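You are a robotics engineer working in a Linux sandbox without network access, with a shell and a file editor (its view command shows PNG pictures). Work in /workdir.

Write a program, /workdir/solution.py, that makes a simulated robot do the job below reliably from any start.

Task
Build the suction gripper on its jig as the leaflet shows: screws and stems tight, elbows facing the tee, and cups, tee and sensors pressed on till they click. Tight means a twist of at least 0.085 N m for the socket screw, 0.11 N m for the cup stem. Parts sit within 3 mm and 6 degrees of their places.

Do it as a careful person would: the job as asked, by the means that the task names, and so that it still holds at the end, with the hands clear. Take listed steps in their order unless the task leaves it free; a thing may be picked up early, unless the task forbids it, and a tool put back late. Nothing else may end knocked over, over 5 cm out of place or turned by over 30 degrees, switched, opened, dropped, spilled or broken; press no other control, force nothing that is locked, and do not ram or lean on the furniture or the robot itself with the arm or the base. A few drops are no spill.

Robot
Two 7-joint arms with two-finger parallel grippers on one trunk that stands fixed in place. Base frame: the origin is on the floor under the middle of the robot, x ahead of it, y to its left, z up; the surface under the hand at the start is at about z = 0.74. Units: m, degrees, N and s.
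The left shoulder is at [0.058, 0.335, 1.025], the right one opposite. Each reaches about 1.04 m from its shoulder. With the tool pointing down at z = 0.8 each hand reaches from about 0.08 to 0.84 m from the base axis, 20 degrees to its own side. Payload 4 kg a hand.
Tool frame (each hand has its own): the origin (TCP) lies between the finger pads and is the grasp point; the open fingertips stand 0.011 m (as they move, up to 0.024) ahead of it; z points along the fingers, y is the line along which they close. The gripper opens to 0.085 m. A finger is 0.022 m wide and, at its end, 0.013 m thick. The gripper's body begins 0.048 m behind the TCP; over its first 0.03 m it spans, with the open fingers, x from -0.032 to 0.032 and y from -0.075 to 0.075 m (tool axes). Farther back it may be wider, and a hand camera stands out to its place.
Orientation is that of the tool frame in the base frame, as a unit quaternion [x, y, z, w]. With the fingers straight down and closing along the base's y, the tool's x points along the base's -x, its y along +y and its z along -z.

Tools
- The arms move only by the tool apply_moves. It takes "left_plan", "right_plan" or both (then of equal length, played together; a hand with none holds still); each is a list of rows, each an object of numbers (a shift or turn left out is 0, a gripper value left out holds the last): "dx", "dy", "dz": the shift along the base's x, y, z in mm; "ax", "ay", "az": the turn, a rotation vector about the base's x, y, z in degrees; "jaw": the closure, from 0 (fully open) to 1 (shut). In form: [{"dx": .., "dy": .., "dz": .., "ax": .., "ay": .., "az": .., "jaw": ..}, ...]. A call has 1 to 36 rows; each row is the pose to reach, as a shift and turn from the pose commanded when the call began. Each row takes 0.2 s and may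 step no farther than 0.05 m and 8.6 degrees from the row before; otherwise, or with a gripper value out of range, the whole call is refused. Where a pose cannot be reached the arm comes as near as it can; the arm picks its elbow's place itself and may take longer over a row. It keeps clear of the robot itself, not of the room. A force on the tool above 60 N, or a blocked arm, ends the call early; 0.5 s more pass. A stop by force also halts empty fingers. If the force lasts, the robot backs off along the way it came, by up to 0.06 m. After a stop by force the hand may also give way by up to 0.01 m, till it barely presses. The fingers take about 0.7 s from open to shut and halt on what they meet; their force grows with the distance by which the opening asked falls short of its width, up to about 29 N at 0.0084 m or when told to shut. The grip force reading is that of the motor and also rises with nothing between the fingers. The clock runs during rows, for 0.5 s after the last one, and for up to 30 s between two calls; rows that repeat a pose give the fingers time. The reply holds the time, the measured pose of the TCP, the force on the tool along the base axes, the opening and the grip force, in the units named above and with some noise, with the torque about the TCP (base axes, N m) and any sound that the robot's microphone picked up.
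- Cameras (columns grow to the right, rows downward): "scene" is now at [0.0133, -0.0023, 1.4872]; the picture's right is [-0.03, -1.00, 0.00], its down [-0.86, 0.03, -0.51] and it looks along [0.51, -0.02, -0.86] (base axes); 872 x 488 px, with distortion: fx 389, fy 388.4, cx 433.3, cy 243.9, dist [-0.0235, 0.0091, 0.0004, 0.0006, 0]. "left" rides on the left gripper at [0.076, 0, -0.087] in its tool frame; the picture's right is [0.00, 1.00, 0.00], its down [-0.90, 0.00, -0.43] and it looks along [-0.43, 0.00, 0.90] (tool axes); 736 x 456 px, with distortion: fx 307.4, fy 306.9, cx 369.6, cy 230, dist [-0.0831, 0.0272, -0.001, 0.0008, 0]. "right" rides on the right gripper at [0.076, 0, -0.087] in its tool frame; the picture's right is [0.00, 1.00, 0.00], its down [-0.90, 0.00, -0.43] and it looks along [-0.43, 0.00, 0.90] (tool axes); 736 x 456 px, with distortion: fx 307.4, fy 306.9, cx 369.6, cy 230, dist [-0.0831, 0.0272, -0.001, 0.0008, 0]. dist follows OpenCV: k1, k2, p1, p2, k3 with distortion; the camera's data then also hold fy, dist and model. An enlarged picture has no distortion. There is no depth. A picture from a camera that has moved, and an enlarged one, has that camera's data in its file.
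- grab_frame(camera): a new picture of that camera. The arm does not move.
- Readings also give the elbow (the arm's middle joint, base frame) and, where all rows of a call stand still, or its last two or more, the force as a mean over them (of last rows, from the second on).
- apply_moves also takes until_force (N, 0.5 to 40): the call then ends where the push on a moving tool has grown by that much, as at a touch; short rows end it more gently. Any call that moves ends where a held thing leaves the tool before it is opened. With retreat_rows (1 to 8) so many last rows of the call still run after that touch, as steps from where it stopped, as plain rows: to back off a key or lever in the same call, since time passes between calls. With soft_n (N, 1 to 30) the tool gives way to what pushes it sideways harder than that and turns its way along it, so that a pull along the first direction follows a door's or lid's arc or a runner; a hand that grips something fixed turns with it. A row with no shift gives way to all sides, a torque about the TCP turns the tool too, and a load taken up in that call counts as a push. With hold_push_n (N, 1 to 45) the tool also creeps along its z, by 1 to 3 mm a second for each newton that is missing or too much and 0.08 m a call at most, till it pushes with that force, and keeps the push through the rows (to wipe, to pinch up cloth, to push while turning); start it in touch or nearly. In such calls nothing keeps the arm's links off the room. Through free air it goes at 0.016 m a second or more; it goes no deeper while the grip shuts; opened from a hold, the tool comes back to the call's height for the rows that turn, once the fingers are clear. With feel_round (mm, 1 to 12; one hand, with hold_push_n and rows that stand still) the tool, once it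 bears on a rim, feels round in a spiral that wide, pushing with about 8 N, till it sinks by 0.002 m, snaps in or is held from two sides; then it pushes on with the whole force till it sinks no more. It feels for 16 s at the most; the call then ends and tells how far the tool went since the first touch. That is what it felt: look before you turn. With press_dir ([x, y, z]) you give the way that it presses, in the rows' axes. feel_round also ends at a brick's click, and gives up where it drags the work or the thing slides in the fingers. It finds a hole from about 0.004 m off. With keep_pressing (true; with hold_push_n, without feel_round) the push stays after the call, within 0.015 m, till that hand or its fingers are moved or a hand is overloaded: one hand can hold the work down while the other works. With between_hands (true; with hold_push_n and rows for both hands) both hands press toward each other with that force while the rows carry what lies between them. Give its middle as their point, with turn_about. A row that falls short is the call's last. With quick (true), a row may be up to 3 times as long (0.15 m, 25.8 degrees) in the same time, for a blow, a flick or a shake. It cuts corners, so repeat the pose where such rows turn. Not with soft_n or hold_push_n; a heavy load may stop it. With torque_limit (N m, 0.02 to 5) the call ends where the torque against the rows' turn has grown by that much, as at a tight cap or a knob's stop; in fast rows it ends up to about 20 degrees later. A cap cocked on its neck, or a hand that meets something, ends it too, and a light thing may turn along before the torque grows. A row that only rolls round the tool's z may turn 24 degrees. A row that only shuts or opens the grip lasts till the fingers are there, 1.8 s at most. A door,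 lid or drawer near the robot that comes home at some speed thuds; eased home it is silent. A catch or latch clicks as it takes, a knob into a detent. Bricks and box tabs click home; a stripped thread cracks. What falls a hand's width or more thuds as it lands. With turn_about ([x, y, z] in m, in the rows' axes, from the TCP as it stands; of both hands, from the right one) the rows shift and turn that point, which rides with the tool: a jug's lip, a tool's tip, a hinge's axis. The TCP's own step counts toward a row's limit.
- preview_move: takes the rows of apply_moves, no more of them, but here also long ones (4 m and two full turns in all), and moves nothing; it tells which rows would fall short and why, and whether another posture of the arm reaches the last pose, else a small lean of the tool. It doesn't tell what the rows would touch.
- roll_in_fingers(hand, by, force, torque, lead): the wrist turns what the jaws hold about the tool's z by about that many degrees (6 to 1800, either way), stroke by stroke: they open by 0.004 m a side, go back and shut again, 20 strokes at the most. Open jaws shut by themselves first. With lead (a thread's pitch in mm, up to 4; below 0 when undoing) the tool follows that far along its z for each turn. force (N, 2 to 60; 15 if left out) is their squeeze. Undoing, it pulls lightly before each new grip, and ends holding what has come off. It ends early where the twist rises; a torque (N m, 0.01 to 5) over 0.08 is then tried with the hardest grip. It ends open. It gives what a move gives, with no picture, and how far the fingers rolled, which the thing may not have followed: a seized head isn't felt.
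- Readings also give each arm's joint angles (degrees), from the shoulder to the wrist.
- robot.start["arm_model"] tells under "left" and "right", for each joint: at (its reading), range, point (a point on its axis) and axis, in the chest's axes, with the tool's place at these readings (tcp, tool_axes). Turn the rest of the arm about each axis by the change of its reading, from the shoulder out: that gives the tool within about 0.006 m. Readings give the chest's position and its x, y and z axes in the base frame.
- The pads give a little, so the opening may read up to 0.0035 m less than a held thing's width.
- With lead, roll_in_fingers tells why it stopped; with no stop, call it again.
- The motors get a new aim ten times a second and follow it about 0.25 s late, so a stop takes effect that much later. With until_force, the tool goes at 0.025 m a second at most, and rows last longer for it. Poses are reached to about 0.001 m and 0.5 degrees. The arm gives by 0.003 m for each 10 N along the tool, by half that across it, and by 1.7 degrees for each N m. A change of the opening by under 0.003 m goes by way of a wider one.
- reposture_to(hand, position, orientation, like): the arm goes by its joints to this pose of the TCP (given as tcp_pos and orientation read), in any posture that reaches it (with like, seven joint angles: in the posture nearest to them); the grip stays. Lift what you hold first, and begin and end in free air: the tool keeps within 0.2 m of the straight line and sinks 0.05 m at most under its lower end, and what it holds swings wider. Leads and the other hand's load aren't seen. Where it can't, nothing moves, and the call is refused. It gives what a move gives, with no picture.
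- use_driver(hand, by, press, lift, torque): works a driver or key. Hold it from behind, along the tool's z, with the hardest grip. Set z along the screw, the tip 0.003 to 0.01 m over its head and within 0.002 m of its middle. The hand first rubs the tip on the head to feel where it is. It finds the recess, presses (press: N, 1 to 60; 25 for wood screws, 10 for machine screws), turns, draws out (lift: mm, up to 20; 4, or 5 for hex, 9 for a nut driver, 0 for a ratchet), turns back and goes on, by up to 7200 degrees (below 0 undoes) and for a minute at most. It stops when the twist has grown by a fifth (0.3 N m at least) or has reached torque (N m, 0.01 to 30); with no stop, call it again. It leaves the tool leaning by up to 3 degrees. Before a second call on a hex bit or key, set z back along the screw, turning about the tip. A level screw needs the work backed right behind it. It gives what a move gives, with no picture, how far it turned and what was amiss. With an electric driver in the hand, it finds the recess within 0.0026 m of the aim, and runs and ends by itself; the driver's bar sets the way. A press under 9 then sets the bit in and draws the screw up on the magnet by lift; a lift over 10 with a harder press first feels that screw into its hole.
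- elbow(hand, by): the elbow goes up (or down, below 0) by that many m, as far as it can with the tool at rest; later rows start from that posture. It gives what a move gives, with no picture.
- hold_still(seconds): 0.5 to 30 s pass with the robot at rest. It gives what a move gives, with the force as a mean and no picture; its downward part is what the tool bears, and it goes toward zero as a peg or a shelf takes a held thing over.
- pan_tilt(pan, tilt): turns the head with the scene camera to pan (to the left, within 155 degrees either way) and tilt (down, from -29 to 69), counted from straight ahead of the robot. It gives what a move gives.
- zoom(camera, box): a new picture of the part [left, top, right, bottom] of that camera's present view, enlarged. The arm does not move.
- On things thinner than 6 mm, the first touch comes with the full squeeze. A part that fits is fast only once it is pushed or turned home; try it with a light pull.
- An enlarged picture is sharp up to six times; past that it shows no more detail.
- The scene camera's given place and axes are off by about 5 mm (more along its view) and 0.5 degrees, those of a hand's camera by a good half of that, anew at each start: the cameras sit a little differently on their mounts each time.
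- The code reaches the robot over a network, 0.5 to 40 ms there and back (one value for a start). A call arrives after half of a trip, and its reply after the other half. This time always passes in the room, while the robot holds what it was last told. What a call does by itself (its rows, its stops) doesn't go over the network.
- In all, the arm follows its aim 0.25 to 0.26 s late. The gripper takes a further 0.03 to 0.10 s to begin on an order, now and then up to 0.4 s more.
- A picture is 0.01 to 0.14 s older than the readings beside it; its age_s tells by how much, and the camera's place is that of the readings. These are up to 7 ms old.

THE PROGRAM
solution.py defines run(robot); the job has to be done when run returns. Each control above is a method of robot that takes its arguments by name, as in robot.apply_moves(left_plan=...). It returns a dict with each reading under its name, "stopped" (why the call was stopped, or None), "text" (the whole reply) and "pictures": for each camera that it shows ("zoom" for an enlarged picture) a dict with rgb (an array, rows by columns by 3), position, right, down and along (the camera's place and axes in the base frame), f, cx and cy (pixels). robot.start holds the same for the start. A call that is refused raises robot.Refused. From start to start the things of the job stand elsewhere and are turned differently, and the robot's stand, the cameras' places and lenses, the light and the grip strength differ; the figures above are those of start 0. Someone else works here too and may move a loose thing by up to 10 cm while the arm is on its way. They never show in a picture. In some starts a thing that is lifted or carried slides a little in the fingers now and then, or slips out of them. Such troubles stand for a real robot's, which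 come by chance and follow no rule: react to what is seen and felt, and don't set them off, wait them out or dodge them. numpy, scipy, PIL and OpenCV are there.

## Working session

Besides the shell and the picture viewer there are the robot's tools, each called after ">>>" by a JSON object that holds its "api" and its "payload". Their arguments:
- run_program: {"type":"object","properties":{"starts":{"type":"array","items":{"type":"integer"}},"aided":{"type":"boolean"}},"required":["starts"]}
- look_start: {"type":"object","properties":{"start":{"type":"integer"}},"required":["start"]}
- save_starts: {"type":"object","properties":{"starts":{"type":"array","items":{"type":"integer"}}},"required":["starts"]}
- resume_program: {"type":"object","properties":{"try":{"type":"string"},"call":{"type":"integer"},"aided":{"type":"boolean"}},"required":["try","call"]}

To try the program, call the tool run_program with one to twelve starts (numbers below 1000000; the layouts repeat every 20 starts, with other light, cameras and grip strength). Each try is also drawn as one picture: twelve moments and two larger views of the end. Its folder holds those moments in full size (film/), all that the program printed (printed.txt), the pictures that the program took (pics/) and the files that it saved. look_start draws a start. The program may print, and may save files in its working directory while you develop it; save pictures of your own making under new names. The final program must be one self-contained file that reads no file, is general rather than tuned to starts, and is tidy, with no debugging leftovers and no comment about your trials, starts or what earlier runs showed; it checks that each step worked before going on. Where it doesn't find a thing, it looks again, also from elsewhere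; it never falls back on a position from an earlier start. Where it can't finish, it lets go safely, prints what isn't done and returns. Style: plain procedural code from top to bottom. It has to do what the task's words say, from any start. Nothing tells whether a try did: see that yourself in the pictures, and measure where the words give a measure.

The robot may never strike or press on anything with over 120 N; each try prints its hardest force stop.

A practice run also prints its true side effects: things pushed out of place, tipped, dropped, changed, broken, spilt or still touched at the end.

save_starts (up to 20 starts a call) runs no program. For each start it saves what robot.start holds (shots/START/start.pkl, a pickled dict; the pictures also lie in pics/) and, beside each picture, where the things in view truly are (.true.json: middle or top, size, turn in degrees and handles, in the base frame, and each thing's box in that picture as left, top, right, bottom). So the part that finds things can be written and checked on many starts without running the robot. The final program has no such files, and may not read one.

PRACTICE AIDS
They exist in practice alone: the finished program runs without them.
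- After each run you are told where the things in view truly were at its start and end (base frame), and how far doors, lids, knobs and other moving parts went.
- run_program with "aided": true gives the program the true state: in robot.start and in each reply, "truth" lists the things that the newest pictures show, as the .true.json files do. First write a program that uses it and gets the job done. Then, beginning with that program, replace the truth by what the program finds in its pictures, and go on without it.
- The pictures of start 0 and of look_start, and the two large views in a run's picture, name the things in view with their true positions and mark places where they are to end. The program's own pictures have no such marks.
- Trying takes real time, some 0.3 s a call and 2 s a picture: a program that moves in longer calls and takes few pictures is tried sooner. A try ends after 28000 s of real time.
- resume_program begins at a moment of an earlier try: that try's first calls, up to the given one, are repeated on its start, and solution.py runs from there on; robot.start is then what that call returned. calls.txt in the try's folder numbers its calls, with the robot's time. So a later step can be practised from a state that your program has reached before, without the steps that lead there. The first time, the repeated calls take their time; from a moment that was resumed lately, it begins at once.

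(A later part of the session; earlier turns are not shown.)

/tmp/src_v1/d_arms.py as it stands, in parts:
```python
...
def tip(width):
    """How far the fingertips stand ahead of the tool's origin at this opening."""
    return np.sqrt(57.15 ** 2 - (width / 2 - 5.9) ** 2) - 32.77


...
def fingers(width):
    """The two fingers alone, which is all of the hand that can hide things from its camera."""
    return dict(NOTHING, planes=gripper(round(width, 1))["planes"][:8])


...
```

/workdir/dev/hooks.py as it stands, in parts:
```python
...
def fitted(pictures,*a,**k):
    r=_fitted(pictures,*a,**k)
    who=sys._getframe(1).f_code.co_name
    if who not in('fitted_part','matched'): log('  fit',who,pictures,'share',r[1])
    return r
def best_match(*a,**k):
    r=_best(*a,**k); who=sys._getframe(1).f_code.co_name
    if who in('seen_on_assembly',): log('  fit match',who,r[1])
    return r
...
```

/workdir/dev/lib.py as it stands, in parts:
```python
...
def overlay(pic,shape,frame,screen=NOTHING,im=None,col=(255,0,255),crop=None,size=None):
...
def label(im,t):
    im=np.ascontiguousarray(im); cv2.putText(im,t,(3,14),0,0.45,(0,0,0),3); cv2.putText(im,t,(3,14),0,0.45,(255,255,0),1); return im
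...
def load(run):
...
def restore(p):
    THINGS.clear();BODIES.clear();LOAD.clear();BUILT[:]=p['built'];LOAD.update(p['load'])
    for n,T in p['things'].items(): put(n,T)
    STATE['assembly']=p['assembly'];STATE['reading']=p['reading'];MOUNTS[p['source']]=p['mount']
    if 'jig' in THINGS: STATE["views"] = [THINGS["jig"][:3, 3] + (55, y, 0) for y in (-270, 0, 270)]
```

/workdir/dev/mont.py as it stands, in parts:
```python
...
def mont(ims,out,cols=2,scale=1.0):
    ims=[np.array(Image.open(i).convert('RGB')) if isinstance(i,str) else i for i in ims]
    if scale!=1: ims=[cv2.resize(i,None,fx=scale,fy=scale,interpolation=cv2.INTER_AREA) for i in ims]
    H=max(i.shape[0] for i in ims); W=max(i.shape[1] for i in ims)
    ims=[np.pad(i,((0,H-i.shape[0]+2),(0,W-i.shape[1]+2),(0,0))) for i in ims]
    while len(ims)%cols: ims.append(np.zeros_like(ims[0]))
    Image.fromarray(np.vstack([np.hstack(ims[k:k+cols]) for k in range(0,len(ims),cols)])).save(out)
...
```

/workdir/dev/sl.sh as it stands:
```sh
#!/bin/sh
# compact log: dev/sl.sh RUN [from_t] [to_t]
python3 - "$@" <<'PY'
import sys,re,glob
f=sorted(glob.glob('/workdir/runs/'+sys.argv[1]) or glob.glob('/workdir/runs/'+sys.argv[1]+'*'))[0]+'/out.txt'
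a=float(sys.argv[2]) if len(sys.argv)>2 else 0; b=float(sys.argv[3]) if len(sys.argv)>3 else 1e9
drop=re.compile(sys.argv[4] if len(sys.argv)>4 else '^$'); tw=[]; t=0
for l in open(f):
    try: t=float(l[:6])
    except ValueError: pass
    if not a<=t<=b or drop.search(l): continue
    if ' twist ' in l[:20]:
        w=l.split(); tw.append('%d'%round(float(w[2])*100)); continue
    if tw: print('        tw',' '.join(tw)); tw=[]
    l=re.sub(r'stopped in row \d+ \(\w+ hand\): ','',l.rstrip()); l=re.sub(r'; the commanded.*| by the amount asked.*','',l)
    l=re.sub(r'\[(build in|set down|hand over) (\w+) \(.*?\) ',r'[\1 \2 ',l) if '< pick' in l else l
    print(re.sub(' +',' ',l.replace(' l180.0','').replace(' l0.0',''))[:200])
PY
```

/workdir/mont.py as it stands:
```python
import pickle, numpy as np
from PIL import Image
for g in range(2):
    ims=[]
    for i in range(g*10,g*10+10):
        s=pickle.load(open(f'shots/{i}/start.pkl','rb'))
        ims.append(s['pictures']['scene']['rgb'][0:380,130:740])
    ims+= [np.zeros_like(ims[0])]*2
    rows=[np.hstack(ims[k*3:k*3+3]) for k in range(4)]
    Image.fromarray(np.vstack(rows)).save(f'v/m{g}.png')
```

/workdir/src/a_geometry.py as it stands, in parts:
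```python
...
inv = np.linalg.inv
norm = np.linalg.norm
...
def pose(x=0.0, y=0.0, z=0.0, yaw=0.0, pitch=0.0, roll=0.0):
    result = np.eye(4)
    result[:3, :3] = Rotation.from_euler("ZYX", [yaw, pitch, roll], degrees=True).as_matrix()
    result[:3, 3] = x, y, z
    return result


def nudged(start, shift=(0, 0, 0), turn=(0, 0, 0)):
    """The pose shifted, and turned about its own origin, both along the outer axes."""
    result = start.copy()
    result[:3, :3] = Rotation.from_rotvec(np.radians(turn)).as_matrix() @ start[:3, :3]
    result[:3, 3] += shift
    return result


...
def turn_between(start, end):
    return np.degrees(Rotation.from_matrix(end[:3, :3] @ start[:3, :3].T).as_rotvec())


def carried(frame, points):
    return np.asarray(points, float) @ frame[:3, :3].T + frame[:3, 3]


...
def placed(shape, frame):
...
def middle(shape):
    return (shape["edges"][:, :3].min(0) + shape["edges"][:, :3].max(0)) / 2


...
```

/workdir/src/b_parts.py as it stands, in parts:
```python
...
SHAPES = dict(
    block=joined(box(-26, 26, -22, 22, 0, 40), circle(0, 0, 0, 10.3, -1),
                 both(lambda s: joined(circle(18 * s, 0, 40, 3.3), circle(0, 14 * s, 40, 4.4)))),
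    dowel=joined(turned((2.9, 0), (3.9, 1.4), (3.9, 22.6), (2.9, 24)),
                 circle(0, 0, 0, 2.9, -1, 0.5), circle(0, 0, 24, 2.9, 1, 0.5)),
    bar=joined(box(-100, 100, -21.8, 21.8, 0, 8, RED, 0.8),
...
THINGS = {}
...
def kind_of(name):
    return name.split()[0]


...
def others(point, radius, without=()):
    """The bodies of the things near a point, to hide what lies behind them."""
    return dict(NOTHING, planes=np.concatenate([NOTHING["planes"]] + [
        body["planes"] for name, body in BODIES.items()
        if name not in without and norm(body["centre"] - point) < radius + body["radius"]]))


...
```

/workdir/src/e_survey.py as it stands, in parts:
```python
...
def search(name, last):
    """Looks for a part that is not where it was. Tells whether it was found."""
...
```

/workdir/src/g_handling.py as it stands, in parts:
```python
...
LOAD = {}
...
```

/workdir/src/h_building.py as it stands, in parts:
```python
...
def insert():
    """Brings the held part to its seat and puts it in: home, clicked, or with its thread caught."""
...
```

```bash
cd /workdir && dev/sl.sh 022_start4 1008 1200 'fit |sight_assembly|sightings|hold_push|is_fast' | head -60; echo;  dev/sl.sh 022_start8 990 1210 'fit |sight_assembly|sightings|is_fast' | grep -v "hold_push_n': [1]" | head -70
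```

```text
1008.7 ! #582 left (410.2 49.1 874.8 y-89.5 l179.6) F [0.4, -1.2, 0.2] op 13.80 force
1008.7 < push_down 13 5 = None foot (410.5 49.4 826.7 y-89.7 l0.7)
1010.3 ! #583 left (409.8 49.1 874.8 y-90.0 l179.6) F [-0.3, 0.2, 1.4] op 13.80 force
1010.3 < push_down 6.74 8 = None foot (409.9 49.7 826.7 y-90.2 l0.2)
1025.8 < press_till_click left = False
1028.1 < measure_load pic64 True = None (-0.8 0.1 48.0 y0.1 l179.8) prior (-0.2 0.0 48.1 y-0.0)
1031.6 ! #600 left (409.8 49.2 873.6 y-89.7 l179.7) F [-0.7, -0.2, 0.6] op 13.80 force
1031.6 < push_down 13 5 = None foot (409.6 49.7 825.6 y-89.8 l0.4)
1033.4 ! #601 left (409.4 49.0 873.6 y-89.5 l179.9) F [-0.2, -0.5, 0.9] op 13.80 force
1033.4 < push_down 5.62 8 = None foot (409.4 49.7 825.6 y-89.6 l0.3)
1048.9 < press_till_click left = False
1051.2 < measure_load pic65 True = None (-1.1 0.0 47.9 y-0.1 l179.9) prior (-0.2 0.0 48.1 y-0.0)
1054.7 ! #618 left (410.2 48.0 873.7 y-89.5 l179.5) F [0.6, -0.4, 0.1] op 13.80 force
1054.7 < push_down 13 5 = None foot (409.8 49.2 825.8 y-89.4 l0.6)
1056.3 ! #619 left (410.4 47.9 873.0 y-89.5 l179.7) F [-0.9, 0.7, 0.7] op 13.80 force
1056.3 < push_down 5.78 8 = None foot (410.1 49.0 825.1 y-89.4 l0.4)
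1071.8 < press_till_click left = False
1074.3 < measure_load pic66 True = None (-1.0 0.0 47.9 y-0.2 l179.9) prior (-0.2 0.0 48.1 y-0.0)
1078.0 ! #636 left (409.5 48.1 873.1 y-90.0 l179.7) F [-0.9, 0.8, 1.5] op 13.80 force
1078.0 < push_down 13 5 = None foot (409.6 48.9 825.2 y-89.8 l0.2)
1079.5 ! #637 left (409.5 47.9 873.1 y-90.0 l179.7) F [0.4, -0.1, 0.9] op 13.80 force
1079.5 < push_down 5.16 8 = None foot (409.6 48.7 825.2 y-89.8 l0.2)
1095.0 < press_till_click left = False
1097.3 < insert = False 3s
1097.3 > set_down #651
1101.6 < carry (405.0 -150.5 789.9 y-135.2 l130.0) = True
1105.8 > examine #655 tee [422.3, -134.5, 748.0] 30
1126.3 < examine = True (446.6 -129.5 747.0 y0.1 l90.0) 13s
1126.3 < set_down = True 13s
1126.3 < choose_grip tee = [hand over right (446.6 -135.5 765.4 y90.1) 14.00 14]
1143.7 < look right tee = True (446.4 -129.1 747.0 y0.1 l90.0)
1147.8 < pick tee [hand over right 14.00 14] = True
1149.1 > hand_over #673
1156.8 < carry (510.0 -149.5 847.5 y-90.0 l135.0) = True
1184.5 < hand_over = True
1184.5 > insert #683
1188.6 < carry (410.0 49.5 884.4 y-89.7) = True
1188.6 < measure_load pic70 False = None (-1.4 -0.1 45.0 y-178.8 l179.9) prior (0.0 0.0 45.4 y180.0)
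1192.7 ! #687 left (409.8 48.2 868.5 y-88.4 l179.8) F [0.3, -0.6, 0.1] op 13.40 heard: snap force
1192.7 < push_down 13 5 = None foot (410.0 49.5 823.5 y90.4 l0.2)
1192.7 < insert = True
1194.6 < build_in = True 18s
1194.6 > build_in #689 sensor 1
1194.6 < choose_grip sensor 1 = [build in left (489.8 296.7 805.4 y-2.7) 11.90 14]

 990.6 < seen_on_assembly pic70 spacer 2 = (359.3 5.1 855.8 y90.5) seat (359.3 5.2 855.5 y90.5) TRUE [-0.3, -0.2, -0.5] y-130.0 t0
 990.6 < inspect right spacer 2 3 = (359.3 5.1 855.8 y90.5)
 990.6 < build_in = True 13s
 990.6 > build_in #454 cup 1
 990.6 < choose_grip cup 1 = [build in right (351.7 -216.1 767.2 y59.9) 21.50 14]
 997.4 < look right cup 1 = True (352.3 -215.9 740.0 y-0.1) TRUE [0.7, -0.1, 0.1] y134.0 t0
1001.5 < pick cup 1 [build in right 21.50 14] = True
1002.8 > insert #463
1005.9 < carry (360.3 -104.8 909.5 y90.5) = True
1005.9 < measure_load pic72 False = None (-0.7 -0.1 27.4 y60.0 l179.8) prior (0.0 -0.0 27.5 y60.0) TRUE [-0.1, 0.4, 0.5] y165.0 t6
1010.0 ! #467 right (360.9 -104.5 892.6 y90.6) F [-0.7, -0.2, 0.6] op 20.70 force
1010.0 < push_down 12.50 4 = None foot (360.8 -105.2 865.2 y30.7 l0.2)
1011.5 ! #468 right (360.8 -104.1 890.9 y90.6 l179.8) F [-0.5, -2.8, 7.1] op 20.70 {'hold_push_n': 8.0}
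1016.1 ! #471 right (361.8 -107.0 890.0 y90.5 l179.4) F [-0.7, -7.4, 20.5] op 20.70 {'hold_push_n': 20.5}
1017.6 ! #472 right (361.8 -107.2 889.8 y90.5 l179.4) F [-0.8, -9.1, 24.6] op 20.70 {'hold_push_n': 24.6}
1025.3 < press_till_click right = False
1028.0 < measure_load pic73 True = None (-0.6 -0.0 27.4 y60.0 l179.8) prior (0.0 -0.0 27.5 y60.0) TRUE [-1.2, 0.4, 0.6] y165.0 t6
1032.3 ! #484 right (359.1 -104.2 891.6 y89.4 l179.6) F [0.4, -0.1, 0.7] op 20.70 force
1032.3 < push_down 12.50 4 = None foot (359.2 -104.9 864.2 y29.4 l0.3)
1033.8 ! #485 right (358.9 -104.7 891.1 y89.4 l179.4) F [0.9, -2.5, 7.0] op 20.70 {'hold_push_n': 8.0}
1039.8 ! #489 right (360.8 -106.9 890.1 y89.3 l179.1) F [1.1, -6.1, 22.5] op 20.70 {'hold_push_n': 23.7}
1047.6 < press_till_click right = False
1050.2 < measure_load pic74 True = None (-0.7 -0.0 27.4 y60.0 l179.9) prior (0.0 -0.0 27.5 y60.0) TRUE [0.3, 0.2, 0.7] y164.0 t6
1053.0 ! #501 right (359.0 -105.5 899.5 y88.9 l179.7) F [0.3, -0.3, -0.1] op 20.70 force
1053.0 < push_down 12.50 4 = None foot (358.8 -106.2 872.1 y28.9 l0.3)
1056.3 ! #502 right (360.8 -105.7 890.9 y88.9 l179.8) F [0.4, -0.8, 1.1] op 20.70 it sank and bears again, or is held from two sides one {'hold_push_n': 6.0, 'feel_round': 3.0}
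1057.8 ! #503 right (361.1 -106.0 890.4 y88.7 l179.8) F [-0.7, -1.4, 7.0] op 20.70 {'hold_push_n': 8.0}
1062.4 ! #506 right (361.6 -106.7 891.2 y88.9 l179.4) F [0.7, -5.4, 21.9] op 20.70 {'hold_push_n': 20.3}
1063.9 ! #507 right (362.4 -106.1 890.4 y88.9 l179.4) F [-1.1, -7.4, 24.7] op 20.70 {'hold_push_n': 24.4}
1071.7 < press_till_click right = False
1074.3 < measure_load pic75 True = None (-0.7 -0.0 27.3 y60.0 l179.9) prior (0.0 -0.0 27.5 y60.0) TRUE [-0.6, 0.2, 1.3] y164.0 t6
1077.7 ! #519 right (359.8 -104.8 896.2 y89.2 l179.8) F [1.7, -0.3, -0.8] op 20.70 force
1077.7 < push_down 12.50 4 = None foot (359.8 -105.5 868.9 y29.2 l0.2)
1079.2 < push_down 5.35 8 = None foot (359.3 -105.0 865.8 y29.4 l0.3)
1080.8 ! #521 right (360.9 -104.4 891.7 y89.2 l179.6) F [2.3, -1.9, 7.8] op 20.70 {'hold_push_n': 8.0}
1085.3 ! #524 right (360.1 -107.2 890.6 y89.2 l179.3) F [0.2, -5.8, 19.1] op 20.70 {'hold_push_n': 20.2}
1086.8 ! #525 right (360.4 -107.3 890.4 y89.0 l179.1) F [0.5, -7.3, 24.6] op 20.70 {'hold_push_n': 24.2}
1094.6 < press_till_click right = False
1097.2 < measure_load pic76 True = None (-0.7 -0.0 27.4 y60.0 l179.9) prior (0.0 -0.0 27.5 y60.0) TRUE [-0.8, 0.7, 0.9] y164.0 t6
1101.3 ! #537 right (360.3 -103.6 892.3 y89.0 l179.7) F [0.8, -0.7, 0.5] op 20.70 force
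1101.3 < push_down 12.50 4 = None foot (360.4 -104.2 864.9 y29.0 l0.4)
1102.8 ! #538 right (358.9 -103.7 890.8 y89.0 l179.4) F [1.6, -2.4, 6.9] op 20.70 {'hold_push_n': 8.0}
1107.3 ! #541 right (359.5 -107.1 889.8 y89.0 l179.3) F [-0.5, -6.0, 19.6] op 20.70 {'hold_push_n': 20.1}
1108.9 ! #542 right (359.4 -107.3 889.7 y89.0 l179.2) F [0.8, -6.4, 23.3] op 20.70 {'hold_push_n': 24.1}
1116.7 < press_till_click right = False
1119.4 < measure_load pic77 True = None (-0.6 0.0 27.4 y60.0 l179.9) prior (0.0 -0.0 27.5 y60.0) TRUE [-0.7, -1.0, 2.1] y164.0 t6
1123.3 < push_down 12.50 4 = None foot (359.5 -106.1 864.5 y29.0 l0.3)
1124.8 ! #555 right (359.7 -106.1 890.1 y89.0 l179.6) F [1.3, -0.2, 7.1] op 20.70 {'hold_push_n': 8.0}
1129.3 ! #558 right (359.4 -107.2 889.7 y89.2 l179.3) F [0.7, -3.9, 20.1] op 20.70 {'hold_push_n': 20.2}
1130.9 ! #559 right (360.3 -106.1 890.0 y89.2 l179.3) F [-0.4, -3.3, 22.6] op 20.70 {'hold_push_n': 24.3}
1138.7 < press_till_click right = False
1141.3 < measure_load pic78 True = None (-0.7 0.0 27.4 y60.0 l179.9) prior (0.0 -0.0 27.5 y60.0) TRUE [-1.9, 0.4, 0.8] y164.0 t6
1144.6 ! #571 right (358.9 -103.6 897.2 y89.0 l179.8) F [3.0, 0.4, -0.3] op 20.70 force
1144.6 < push_down 12.50 4 = None foot (359.0 -104.4 869.8 y29.0 l0.2)
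1146.3 < push_down 6.35 8 = None foot (358.8 -105.2 864.8 y28.9 l0.1)
1147.9 ! #573 right (359.6 -106.6 890.6 y88.9 l179.8) F [1.5, -1.9, 6.4] op 20.70 {'hold_push_n': 8.0}
1152.4 ! #576 right (359.6 -105.5 890.6 y88.9 l179.5) F [-0.8, -5.5, 19.4] op 20.70 {'hold_push_n': 20.3}
1153.9 ! #577 right (359.5 -105.7 890.5 y88.9 l179.3) F [0.0, -6.5, 23.7] op 20.70 {'hold_push_n': 24.4}
1161.7 < press_till_click right = False
1164.3 < insert = False 3s
1164.3 > set_down #586
1167.9 < carry (310.5 -250.4 778.4 y89.0) = True
1170.3 ! #588 right (309.5 -250.6 767.1 y89.0 l179.5) F [0.2, 0.1, 0.9] op 20.70 force
1172.2 > examine #590 cup 1 [309.6, -251.4, 748.0] 30
1187.5 < examine = True (308.9 -250.6 740.0 y-0.0) TRUE [1.1, -0.4, 0.1] y164.0 t0 3s
1187.5 < set_down = True 3s
1187.5 < choose_grip cup 1 = [build in right (308.9 -250.6 767.2 y60.0) 21.50 14]
1195.6 < look right cup 1 = True (310.2 -250.3 740.0 y-0.1) TRUE [-0.2, -0.7, 0.1] y164.0 t0
1199.6 < pick cup 1 [build in right 21.50 14] = True
1200.9 > insert #607
```

```bash
cd /workdir && cat dev/mont.py; cat > dev/v.py <<'E'
# view pics: dev/v.py RUN 'i j k' [cols] [scale] [o: overlay]
import sys; sys.path.insert(0,'/workdir/dev')
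from lib import *
P=load(sys.argv[1]); ims=[]
for i in map(int,sys.argv[2].split()):
    p=P[i]; restore(p); im=p['rgb'].copy()
    if len(sys.argv)>5:
        for n,T in THINGS.items():
            if n not in('neighbour','leaflet'): im=overlay(p,SHAPES[kind_of(n)],T,others(T[:3,3],100,[n]),im)
        if LOAD and p['source']==LOAD['hand'] and p['opening']<LOAD['width']+2: im=overlay(p,SHAPES[kind_of(LOAD['name'])],p['tool']@LOAD['pose'],im=im,col=(0,255,255))
    s=float(sys.argv[4]) if len(sys.argv)>4 else 1
    ims.append(label(cv2.resize(im,(int(736*s),int(456*s)),interpolation=cv2.INTER_AREA),'%d %s'%(i,p['tag'])))
c=int(sys.argv[3]) if len(sys.argv)>3 else 2
while len(ims)%c: ims.append(ims[0]*0)
cv2.imwrite('/workdir/v.png',np.vstack([np.hstack(ims[i:i+c]) for i in range(0,len(ims),c)])[...,::-1])
E
python3 dev/v.py 022_start4 '60 66 70 74' 2 0.8
```

```text
import sys, numpy as np, cv2
from PIL import Image
def mont(ims,out,cols=2,scale=1.0):
    ims=[np.array(Image.open(i).convert('RGB')) if isinstance(i,str) else i for i in ims]
    if scale!=1: ims=[cv2.resize(i,None,fx=scale,fy=scale,interpolation=cv2.INTER_AREA) for i in ims]
    H=max(i.shape[0] for i in ims); W=max(i.shape[1] for i in ims)
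    ims=[np.pad(i,((0,H-i.shape[0]+2),(0,W-i.shape[1]+2),(0,0))) for i in ims]
    while len(ims)%cols: ims.append(np.zeros_like(ims[0]))
    Image.fromarray(np.vstack([np.hstack(ims[k:k+cols]) for k in range(0,len(ims),cols)])).save(out)
if __name__=='__main__':
    mont(sys.argv[4:],sys.argv[1],int(sys.argv[2]),float(sys.argv[3]))
```

View /workdir/v.png

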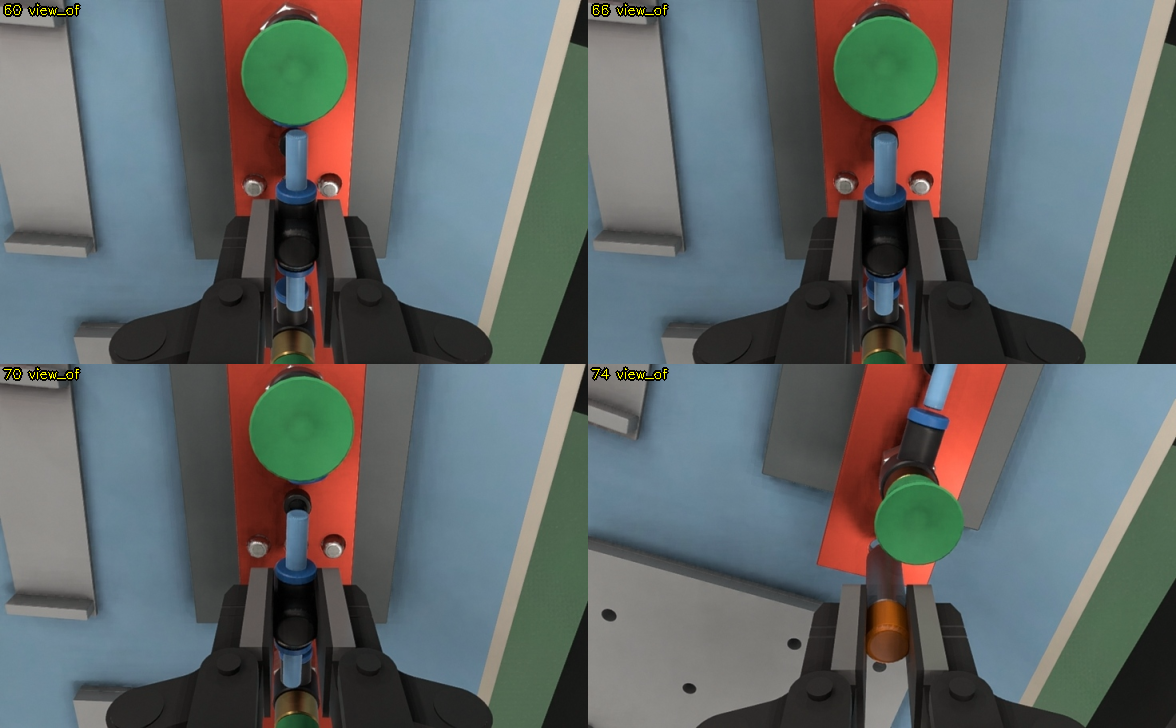

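```bash
cd /workdir && cat > dev/tr.py <<'E'
# truth over pics: dev/tr.py RUN from to word...
import sys; sys.path.insert(0,'/workdir/dev')
from lib import *
P=load(sys.argv[1])
for p in P[int(sys.argv[2]):int(sys.argv[3])+1]:
    print(p['n'],'%d'%p['reading']['clock'],p['tag'][:8],' | '.join('%s %s y%d t%d'%(t['name'].split()[-1][:4],' '.join('%d'%round(c*1000) for c in t['centre']),t['yaw'],t['tilt']) for t in p['truth'] or [] if any(w in t['name'] for w in sys.argv[4:])))
E
python3 dev/tr.py 022_start4 50 80 elbow tee bar
```

```text
50 826 view_of bar 410 50 826 y-90 t0 | elbo 410 2 849 y90 t0 | elbo 410 98 849 y-90 t0
51 833 view_of bar 410 50 826 y-90 t0 | elbo 410 2 849 y90 t0 | elbo 410 98 849 y-90 t0
52 839 look bar 410 50 826 y-90 t0 | elbo 410 2 849 y90 t0 | elbo 410 98 849 y-90 t0
53 849 view_of bar 410 50 826 y-90 t0 | elbo 410 2 849 y90 t0 | elbo 410 98 849 y-90 t0
54 857 view_of bar 410 50 826 y-89 t0 | elbo 411 2 849 y91 t0 | elbo 409 98 849 y-88 t0
55 863 look bar 410 50 826 y-89 t0 | elbo 411 2 849 y91 t0 | elbo 409 98 849 y-88 t0
56 872 view_of bar 410 50 826 y-89 t0 | elbo 411 2 849 y91 t0 | elbo 409 98 849 y-88 t0
57 886 look bar 410 50 826 y-90 t0 | elbo 410 2 849 y90 t0 | elbo 410 98 849 y-90 t0
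58 896 view_of bar 410 50 826 y-90 t0 | elbo 410 2 849 y90 t0 | elbo 410 98 849 y-90 t0
59 927 look bar 410 50 826 y-90 t0 | elbo 410 2 849 y90 t0 | elbo 410 98 849 y-89 t0
60 939 view_of bar 410 50 826 y-90 t0 | elbo 410 2 849 y90 t0 | elbo 410 98 849 y-89 t0
61 961 view_of bar 410 50 826 y-90 t0 | elbo 410 1 849 y92 t0 | elbo 410 98 849 y-89 t0
62 982 view_of bar 410 50 826 y-90 t0 | elbo 410 1 849 y94 t0 | elbo 410 98 849 y-89 t0
63 1005 view_of bar 410 50 826 y-90 t0 | elbo 410 1 849 y94 t0 | elbo 410 98 849 y-89 t0
64 1028 view_of bar 410 50 826 y-90 t0 | elbo 410 1 849 y97 t0 | elbo 410 98 849 y-89 t0
65 1051 view_of bar 410 50 826 y-90 t0 | elbo 410 1 849 y98 t0 | elbo 410 98 849 y-89 t0
66 1074 view_of bar 410 50 826 y-90 t0 | elbo 409 1 849 y99 t0 | elbo 410 98 849 y-89 t0
67 1119 examine bar 410 50 826 y-89 t0 | elbo 410 1 849 y99 t0 | elbo 410 98 849 y-89 t0
68 1126 examine bar 410 50 826 y-89 t0 | elbo 410 1 849 y99 t0 | elbo 410 98 849 y-89 t0
69 1143 look bar 410 50 826 y-89 t0 | elbo 410 1 849 y99 t0 | elbo 410 98 849 y-89 t0
70 1188 view_of bar 410 50 826 y-89 t0 | elbo 410 1 849 y99 t0 | elbo 410 98 849 y-89 t0
71 1201 look bar 410 50 826 y-89 t0 | elbo 410 1 849 y99 t0 | elbo 410 98 849 y-89 t0
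72 1212 view_of bar 410 50 826 y-89 t0 | elbo 410 1 849 y99 t0 | elbo 410 98 849 y-89 t0
73 1234 look bar 410 50 826 y-90 t0 | elbo 409 2 849 y98 t0 | elbo 410 98 849 y-89 t0
74 1244 view_of bar 410 50 826 y-90 t0 | elbo 409 2 849 y98 t0 | elbo 410 98 849 y-89 t0
75 1261 view_of bar 410 50 826 y-90 t0 | elbo 409 2 849 y98 t0 | elbo 410 98 849 y-89 t0
76 1265 view_of bar 410 50 826 y-90 t0 | elbo 409 2 849 y98 t0 | elbo 410 98 849 y-89 t0
77 1286 view_of bar 410 50 826 y-90 t0 | elbo 411 1 849 y85 t0 | elbo 410 98 849 y-89 t0
78 1307 view_of bar 410 50 826 y-90 t0 | elbo 410 1 849 y91 t0 | elbo 410 98 849 y-89 t0
79 1311 view_of bar 410 50 826 y-90 t0 | elbo 410 1 849 y91 t0 | elbo 410 98 849 y-89 t0
```

```bash
cd /workdir && python3 - <<'E'
import re,glob,collections
D=collections.defaultdict(list)
for run in sorted(glob.glob('runs/022*')):
    name=None
    for l in open(run+'/out.txt'):
        m=re.search(r'> build_in #\d+ (\w+)',l)
        if m: name=m.group(1)
        m=re.search(r'< measure_load \S+ False .*TRUE .* t(\d+)',l)
        if m: D[name].append(int(m.group(1)))
for k,v in D.items(): print(k,sorted(v))
E
dev/sl.sh 022_start13 788 900 'fit |sight_assembly|sightings|is_fast|hold_push_n.: [12]' | head -40; dev/sl.sh 022_start13 1000 1080 'fit |sight_assembly|sightings|is_fast|hold_push_n.: [12]' | head -40
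```

```text
block [0, 0, 0, 0, 0, 0, 0, 0, 0, 0, 0, 0]
dowel [0, 0, 1, 1, 1, 1, 1, 1, 1, 1, 1, 1, 1, 1, 1, 1, 1, 1, 1, 1, 1, 1, 2, 2]
bar [0, 0, 0, 0, 0, 0, 0, 0, 0, 0]
screw [0, 0, 0, 0, 0, 0, 0, 0, 1, 1, 1, 1, 1, 1, 2, 2, 2, 2, 3, 3]
stem [0, 0, 0, 0, 0, 0, 0, 0, 0, 0, 0, 0, 0, 0, 0, 0, 0, 0, 0, 0]
elbow [0, 0, 0, 0, 0, 0, 0, 0, 0, 0, 0, 0, 0, 0, 0, 0, 0, 1, 1, 26]
spacer [0, 0, 0, 0, 0, 0, 0, 0, 0, 0, 0, 0, 0, 0, 0, 0, 0, 0, 1]
cup [1, 1, 1, 1, 1, 1, 1, 2, 2, 2, 3, 3, 3, 3, 4, 4, 5, 6, 6, 6]
sensor [2, 2, 2, 2, 2, 2, 2, 2, 2, 2, 2, 2, 2, 2, 2, 2, 2, 2]
tee [0]
 788.7 < build_in = True
 788.7 > build_in #398 cup 2
 788.7 < choose_grip cup 2 = [build in right (548.3 -383.2 767.2 y-0.0) 21.50 14]
 808.1 < look right cup 2 = True (552.1 -388.3 740.0 y-0.0) TRUE [-0.1, 0.3, 0.1] y-74.0 t0
 809.2 < pick cup 2 [build in right 21.50 14] = False
 809.2 < choose_grip cup 2 = [build in right (552.1 -388.3 767.2 y-0.0) 21.50 14]
 814.0 < look right cup 2 = True (552.0 -388.7 740.0 y-0.0) TRUE [0.0, 0.7, 0.1] y-74.0 t0
 818.1 < pick cup 2 [build in right 21.50 14] = True
 819.4 > insert #414
 825.3 < carry (360.5 -45.2 909.2 y90.2) = True
 825.3 < measure_load pic56 False = None (-0.9 -0.0 27.0 y-0.0 l179.8) prior (0.2 0.0 27.2 y-0.0) TRUE [1.7, -0.2, 1.7] y14.0 t6
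 829.1 ! #418 right (358.9 -46.2 896.1 y90.6) F [-0.9, 0.1, 0.5] op 20.90 force
 829.1 < push_down 12.50 4 = None foot (358.9 -47.1 869.1 y90.7 l0.2)
 830.6 < push_down 5.60 8 = None foot (359.6 -45.4 865.3 y90.7 l0.4)
 832.1 ! #420 right (359.4 -43.8 889.6 y90.8 l179.7) F [-2.1, 2.6, 5.7] op 20.90 {'hold_push_n': 8.0}
 846.0 < press_till_click right = False
 848.6 < measure_load pic57 True = None (0.3 0.1 24.1 y0.0 l179.8) prior (0.2 0.0 24.0 y-0.0) TRUE [0.7, -0.5, -0.6] y15.0 t6
 851.3 ! #436 right (359.3 -46.0 899.2 y89.9 l179.5) F [-0.6, 0.1, -0.1] op 20.90 force
 851.3 < push_down 12.50 4 = None foot (359.4 -45.9 875.1 y89.9 l0.3)
 853.6 < measure_load pic58 True = None (-0.9 0.1 25.9 y0.1 l179.6) prior (0.2 0.0 26.2 y-0.0) TRUE [1.3, -0.5, 0.5] y14.0 t6
 856.7 ! #441 right (361.4 -45.8 898.5 y89.9 l179.6) F [1.2, 0.8, 1.6] op 20.90 force
 856.7 < push_down 12.50 4 = None foot (361.6 -46.9 872.6 y89.9 l0.2)
 873.8 ! #442 right (363.0 -45.2 897.8 y90.8 l179.7) F [-0.5, -0.5, 7.5] op 20.90 {'hold_push_n': 6.0, 'feel_round': 3.0}
 876.0 < measure_load pic59 True = None (-0.9 0.1 26.0 y0.0 l179.5) prior (0.2 0.0 26.2 y-0.0) TRUE [-0.3, -0.1, -0.4] y13.0 t6
 880.1 ! #447 right (358.0 -42.7 890.7 y89.8 l179.7) F [-0.7, 0.5, 2.4] op 20.90 force
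 880.1 < push_down 12.50 4 = None foot (358.1 -43.7 864.7 y89.8 l0.3)
 881.6 ! #448 right (359.6 -42.7 889.6 y89.9 l179.9) F [-0.6, 1.1, 7.0] op 20.90 {'hold_push_n': 8.0}
 895.5 < press_till_click right = False
 898.1 < measure_load pic60 True = None (-0.9 0.1 26.0 y0.1 l179.5) prior (0.2 0.0 26.2 y-0.0) TRUE [0.4, 0.6, 1.6] y15.0 t6
1000.4 < look right cup 2 = True (402.7 -253.1 740.0 y-0.1) TRUE [-0.7, 0.1, 0.1] y13.0 t0
1004.5 < pick cup 2 [build in right 21.50 14] = True
1005.8 > insert #534
1010.6 < carry (361.3 -47.2 908.9 y89.6) = True
1010.6 < measure_load pic66 False = None (-0.2 0.1 26.9 y90.0 l179.9) prior (0.1 0.0 26.9 y90.0) TRUE [0.5, 0.3, 0.1] y12.0 t5
1013.9 ! #538 right (360.3 -45.4 898.2 y89.4 l179.8) F [-1.3, 0.7, 0.4] op 20.90 force
1013.9 < push_down 12.50 4 = None foot (360.3 -45.5 871.3 y-0.6 l0.3)
1016.2 < measure_load pic67 True = None (-0.1 0.1 26.9 y90.0 l179.9) prior (0.1 0.0 26.9 y90.0) TRUE [0.7, 0.1, -0.3] y13.0 t6
1019.3 ! #543 right (360.8 -46.8 898.8 y90.0 l179.6) F [-1.0, 1.4, -0.1] op 20.90 force
1019.3 < push_down 12.50 4 = None foot (361.1 -46.9 871.9 y-0.0 l0.4)
1021.5 < measure_load pic68 True = None (-0.1 0.1 26.9 y90.0 l179.9) prior (0.1 0.0 26.9 y90.0) TRUE [-0.0, 0.9, -0.2] y12.0 t5
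1024.6 ! #548 right (361.9 -46.1 899.5 y89.5 l179.7) F [-0.8, -0.8, 0.2] op 20.20 force
1024.6 < push_down 12.50 4 = None foot (362.1 -46.4 872.6 y-0.5 l0.2)
1041.7 ! #549 right (362.8 -47.5 900.6 y88.5 l179.7) F [-0.2, 0.9, 6.8] op 20.20 {'hold_push_n': 6.0, 'feel_round': 3.0}
1043.9 < measure_load pic69 True = None (-0.2 0.1 26.9 y90.0 l179.9) prior (0.1 0.0 26.9 y90.0) TRUE [0.2, 0.3, -1.1] y14.0 t5
1047.0 ! #554 right (358.6 -45.8 895.8 y91.9 l179.7) F [0.1, -0.6, -0.8] op 20.20 force
1047.0 < push_down 12.50 4 = None foot (358.7 -46.1 868.9 y1.9 l0.2)
1048.6 < push_down 5.40 8 = None foot (360.6 -45.8 865.6 y1.9 l0.2)
1050.1 ! #556 right (359.1 -43.2 891.4 y91.9) F [-0.9, 2.7, 8.1] op 20.20 {'hold_push_n': 8.0}
1064.0 < press_till_click right = False
1066.6 < measure_load pic70 True = None (-0.1 0.1 27.0 y90.0 l179.6) prior (0.1 0.0 26.9 y90.0) TRUE [-0.2, 0.0, 1.4] y14.0 t5
1070.1 ! #572 right (359.7 -45.4 898.3 y90.0 l179.3) F [-1.0, 2.3, 0.1] op 20.70 force
1070.1 < push_down 12.50 4 = None foot (359.8 -45.8 871.3 y-0.0 l0.3)
1072.5 ! #573 right (361.1 -44.5 891.7 y90.0 l178.9) F [-0.4, 1.4, 1.6] op 20.70 heard: snap it sank and bears again, or is held from two sides one {'hold_push_n': 6.0, 'feel_round': 3.0}
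1072.5 < insert = True 2s
1074.3 < build_in = True 12s
1074.3 > build_in #575 tee
1074.3 < choose_grip tee = [build in left (495.4 109.4 792.4 y77.4) 14.00 14]
```

```bash
cd /workdir && dev/sl.sh 022_start8 610 800 'fit |sight_assembly|is_fast|hold_push_n.: [12]' | head -40; echo; dev/sl.sh 022_start12 685 750 'fit |sight_assembly|is_fast|hold_push_n.: [12]' | head -30; echo; dev/sl.sh 022_start4 150 230 'fit |sight_assembly|is_fast|hold_push_n.: [12]' | head -16
```

```text
 610.2 < seen_on_assembly pic39 elbow 1 = (358.9 -104.1 842.4 y89.3) seat (359.0 -104.2 842.5 y89.2) TRUE [-0.1, 0.4, 0.0] y90.0 t0
 610.2 < inspect left elbow 1 3 = (358.9 -104.1 842.4 y89.3)
 610.2 < build_in = True
 610.2 > build_in #322 elbow 2
 610.2 > search #322 elbow 2 [359.8, -49.2, 740.0]
 622.6 sightings [pic40 pic41 pic42]
 622.6 sightings [pic40 pic41 pic42]
 652.6 sightings [pic43]
 684.7 sightings [pic44]
 717.9 sightings [pic45]
 747.5 sightings [pic46] 0.46 (243.3 -175.4 740.0 y-137.9)
 747.5 > examine #345 elbow 2 [238.2, -180.0, 746.5]
 777.8 sightings [pic47] 0.43 (242.8 -175.0 740.0 y-139.0)
 777.8 sightings [pic48] 0.41 (244.2 -175.0 740.0 y-138.6)
 777.8 < examine = True (244.2 -175.0 740.0 y-138.6) TRUE [-0.1, -0.5, -0.5] y-138.0 t0 4s
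 777.8 < search = True 102s
 777.8 < choose_grip elbow 2 = [build in left (244.2 -175.0 765.8 y-138.6) 17.70 14]
 798.6 < look left elbow 2 = True (244.4 -175.2 740.0 y-139.4) TRUE [-0.2, -0.4, -0.5] y-138.0 t0

 691.4 < look right spacer 2 = True (602.6 -80.1 740.0 y-0.1) TRUE [-0.6, 1.1, 0.0] y124.0 t0
 695.8 < pick spacer 2 [build in right 15.84 14] = True
 697.1 > insert #353
 697.1 < carry (359.8 155.8 907.8 y89.5) = False
 697.1 < insert = False
 697.1 > search #353 spacer 2 [602.6, -80.5, 760.0]
 697.8 ! #354 right (604.1 -79.5 783.4 y15.1 l179.5) F [0.1, 0.1, 4.5] op 0.00 the held thing left the tool one
 707.8 sightings [pic50] 0.47 (605.9 -85.8 740.0 y-0.2)
 707.8 > examine #357 spacer 2 [605.9, -85.8, 745.0]
 718.9 sightings [pic51] 0.52 (605.4 -85.2 740.0 y-0.1)
 718.9 sightings [pic52] 0.64 (606.1 -85.7 740.0 y0.1)
 718.9 < examine = True (605.4 -85.2 740.0 y-0.1) TRUE [0.6, -0.8, -0.0] y124.0 t0
 718.9 < search = True 3s
 718.9 < choose_grip spacer 2 = [build in right (605.4 -85.2 765.8 y14.9) 15.84 14]
 728.8 < look right spacer 2 = True (604.7 -86.0 740.0 y-0.3) TRUE [1.3, 0.0, -0.0] y124.0 t0
 732.9 < pick spacer 2 [build in right 15.84 14] = True
 734.3 > insert #374
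 739.5 < carry (359.8 155.5 907.6 y89.5) = True
 739.5 < measure_load pic54 False = None (0.5 -0.0 25.8 y15.0) prior (0.1 -0.0 25.6 y15.0) TRUE [0.5, 0.1, 1.2] y-161.0 t1
 745.1 < push_down 22.50 5 = None foot (360.6 155.0 853.6 y74.5 l0.1)
 745.1 < insert = True
 747.0 < seen_on_assembly pic55 spacer 2 = (360.3 155.4 854.1 y89.6 l0.1) seat (360.2 155.2 855.5 y89.6) TRUE [-0.2, -0.2, -0.5] y-161.0 t0
 747.0 < inspect right spacer 2 3 = (360.3 155.4 854.1 y89.6 l0.1)
 747.0 < build_in = True 4s
 747.0 > build_in #381 cup 1
 747.0 < choose_grip cup 1 = [build in right (254.4 -44.8 767.2 y75.0) 21.48 14]

 153.9 ! #90 left (411.7 49.7 844.7 y-88.5 l179.8) F [0.4, 0.0, -2.5] op 43.90 force
 153.9 < push_down 17 5 = None foot (411.7 50.0 821.5 y91.2 l0.2)
 153.9 < insert = True
 155.7 < seen_on_assembly pic23 bar = (411.1 50.9 821.0 y91.2 l0.1) seat (410.7 51.0 822.0 y91.1) TRUE [0.3, -1.0, 0.0] y-89.0 t0
 155.7 < inspect left bar 3 = (411.1 50.9 821.0 y91.2 l0.1)
 155.7 < build_in = True
 155.7 > build_in #93 screw 1
 155.7 < choose_grip screw 1 = [build in left (379.9 301.9 783.9 y42.3) 9.60 14]
 165.7 < look left screw 1 = True (378.4 301.8 745.0 y-2.8) TRUE [1.6, 0.2, 0.0] y-93.0 t0
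 170.2 < pick screw 1 [build in left 9.60 14] = False
 170.2 > search #102 screw 1 [379.9, 301.9, 755.0]
 184.9 sightings [pic25]
 192.3 sightings [pic26 pic27 pic28]
 192.3 sightings [pic26 pic27 pic28] 0.45 (380.3 302.3 745.0 y-0.0) 0.38 (375.1 298.2 755.0 y-0.0)
 192.3 > examine #111 screw 1 [380.3, 302.3, 755.0]
 217.3 sightings [pic29] 0.43 (380.1 302.6 745.0 y-0.2) 0.27 (375.0 302.6 755.0 y-0.0)
```

```bash
cd /workdir && cat > dev/t9.py <<'E'
import sys; sys.path.insert(0,'/workdir/dev')
from lib import *
ims=[]
for run in sorted(glob.glob('/workdir/runs/022*')):
    P=load(run); seen=set()
    for i,p in enumerate(P):
        L=p['load']
        if p['tag']!='view_of' or not L or kind_of(L['name'])!=sys.argv[1] or p['opening']>L['width']+2 or P[i-1]['tag']=='view_of': continue
        restore(p)
        c=carried(p['tool']@L['pose'],middle(SHAPES[sys.argv[1]]))
        ts=[t for t in p['truth'] if t['name'].endswith(sys.argv[1]) and norm(np.array(t['centre'])*1000-c)<8]
        pads=pose(z=tip(L['width'])-(15 if sys.argv[1]=='cup' else 5)); shape=placed(SHAPES[sys.argv[1]],inv(pads)@L['prior'])
        view=dict(p,camera=p['mount']); screen=fingers(p['opening'])
        shifts=np.array([(x,0,z) for x in np.arange(-2.4,2.5,.8) for z in np.arange(-2.4,2.5,.8)])
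        g,s=best_match(view,shape,[nudged(pads,turn=(a,b,0)) for a in(-6,-3,0,3,6) for b in (-6,0,6)],shifts,0.8,screen)
        f,sh=fitted([view],shape,g,(1.2,.4,.8,5,5,3),screen,1.5,pads)
        tb=turn_between(pads,f)
        print(run[-7:],i,'true tilt',ts[0]['tilt'] if ts else None,'fit',np.round(tb,1),np.round(f[:3,3]-pads[:3,3],1),'%.2f %.2f'%(s,sh))
        if len(ims)<12 and (not ts or ts[0]['tilt'] in(1,5,6)): ims.append(label(overlay(view,shape,f,screen,crop=1.6,size=300),'%s %d t%s'%(run[-2:],i,ts[0]['tilt'] if ts else '')))
mont(ims,'/workdir/v.png',4)
E
python3 dev/t9.py cup
```

```text
start11 54 true tilt 1 fit [-1.  -2.6  0. ] [ 0.1 -0.   0.3] 0.56 0.76
start11 56 true tilt 1 fit [ 1.1 -2.7  0. ] [-0.8 -0.1 -0.1] 0.51 0.72
start12 57 true tilt 3 fit [ 1.9 -1.7 -0. ] [-1.2 -0.1 -0.1] 0.55 0.74
start12 59 true tilt 6 fit [-4.6 -2.1 -0. ] [-0.5  0.  -0. ] 0.54 0.64
start13 53 true tilt 2 fit [-1.2 -2.3 -0. ] [ 0.4 -0.1  0.3] 0.55 0.82
start13 56 true tilt 6 fit [-5.2 -1.6  0. ] [-1.8  0.  -0.4] 0.56 0.85
start13 66 true tilt 5 fit [-3.6 -1.6  0. ] [-0.3  0.   0.2] 0.56 0.79
start14 48 true tilt 1 fit [-0.9 -1.   0. ] [-1.2  0.  -0. ] 0.59 0.71
start14 50 true tilt 3 fit [-2.  -1.8  0. ] [-0.5  0.   0.3] 0.59 0.82
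start15 48 true tilt 1 fit [ 1.2 -1.8 -0.1] [ 0.4 -0.1  0.5] 0.56 0.88
start15 50 true tilt 1 fit [-1.2 -2.2 -0. ] [-0.2 -0.1  0.1] 0.55 0.72
_start4 56 true tilt 2 fit [ 2.4 -1.8 -0. ] [-1.3 -0.1 -0. ] 0.58 0.86
_start4 58 true tilt 3 fit [-3. -2. -0.] [-1.5  0.  -0.1] 0.58 0.83
_start5 106 true tilt 1 fit [ 0.6 -2.3  0. ] [-0.8 -0.   0.3] 0.60 0.84
_start5 108 true tilt 1 fit [ 0.9 -1.8  0. ] [ 0.8 -0.1  0.5] 0.58 0.90
_start6 61 true tilt 2 fit [-1.2 -2.9 -0. ] [-0.7 -0.   0.2] 0.58 0.73
_start6 63 true tilt 3 fit [ 2.1 -2.9  0. ] [-1.6 -0.  -0.3] 0.51 0.67
_start8 72 true tilt 6 fit [ 5.3 -2.1 -0. ] [-0.9 -0.1  0.2] 0.55 0.87
_start8 82 true tilt 4 fit [ 2.8 -2.6 -0. ] [-0.4 -0.1  0.2] 0.59 0.76
_start8 84 true tilt 4 fit [-3.1 -2.5 -0. ] [-0.3  0.   0.1] 0.57 0.86
```

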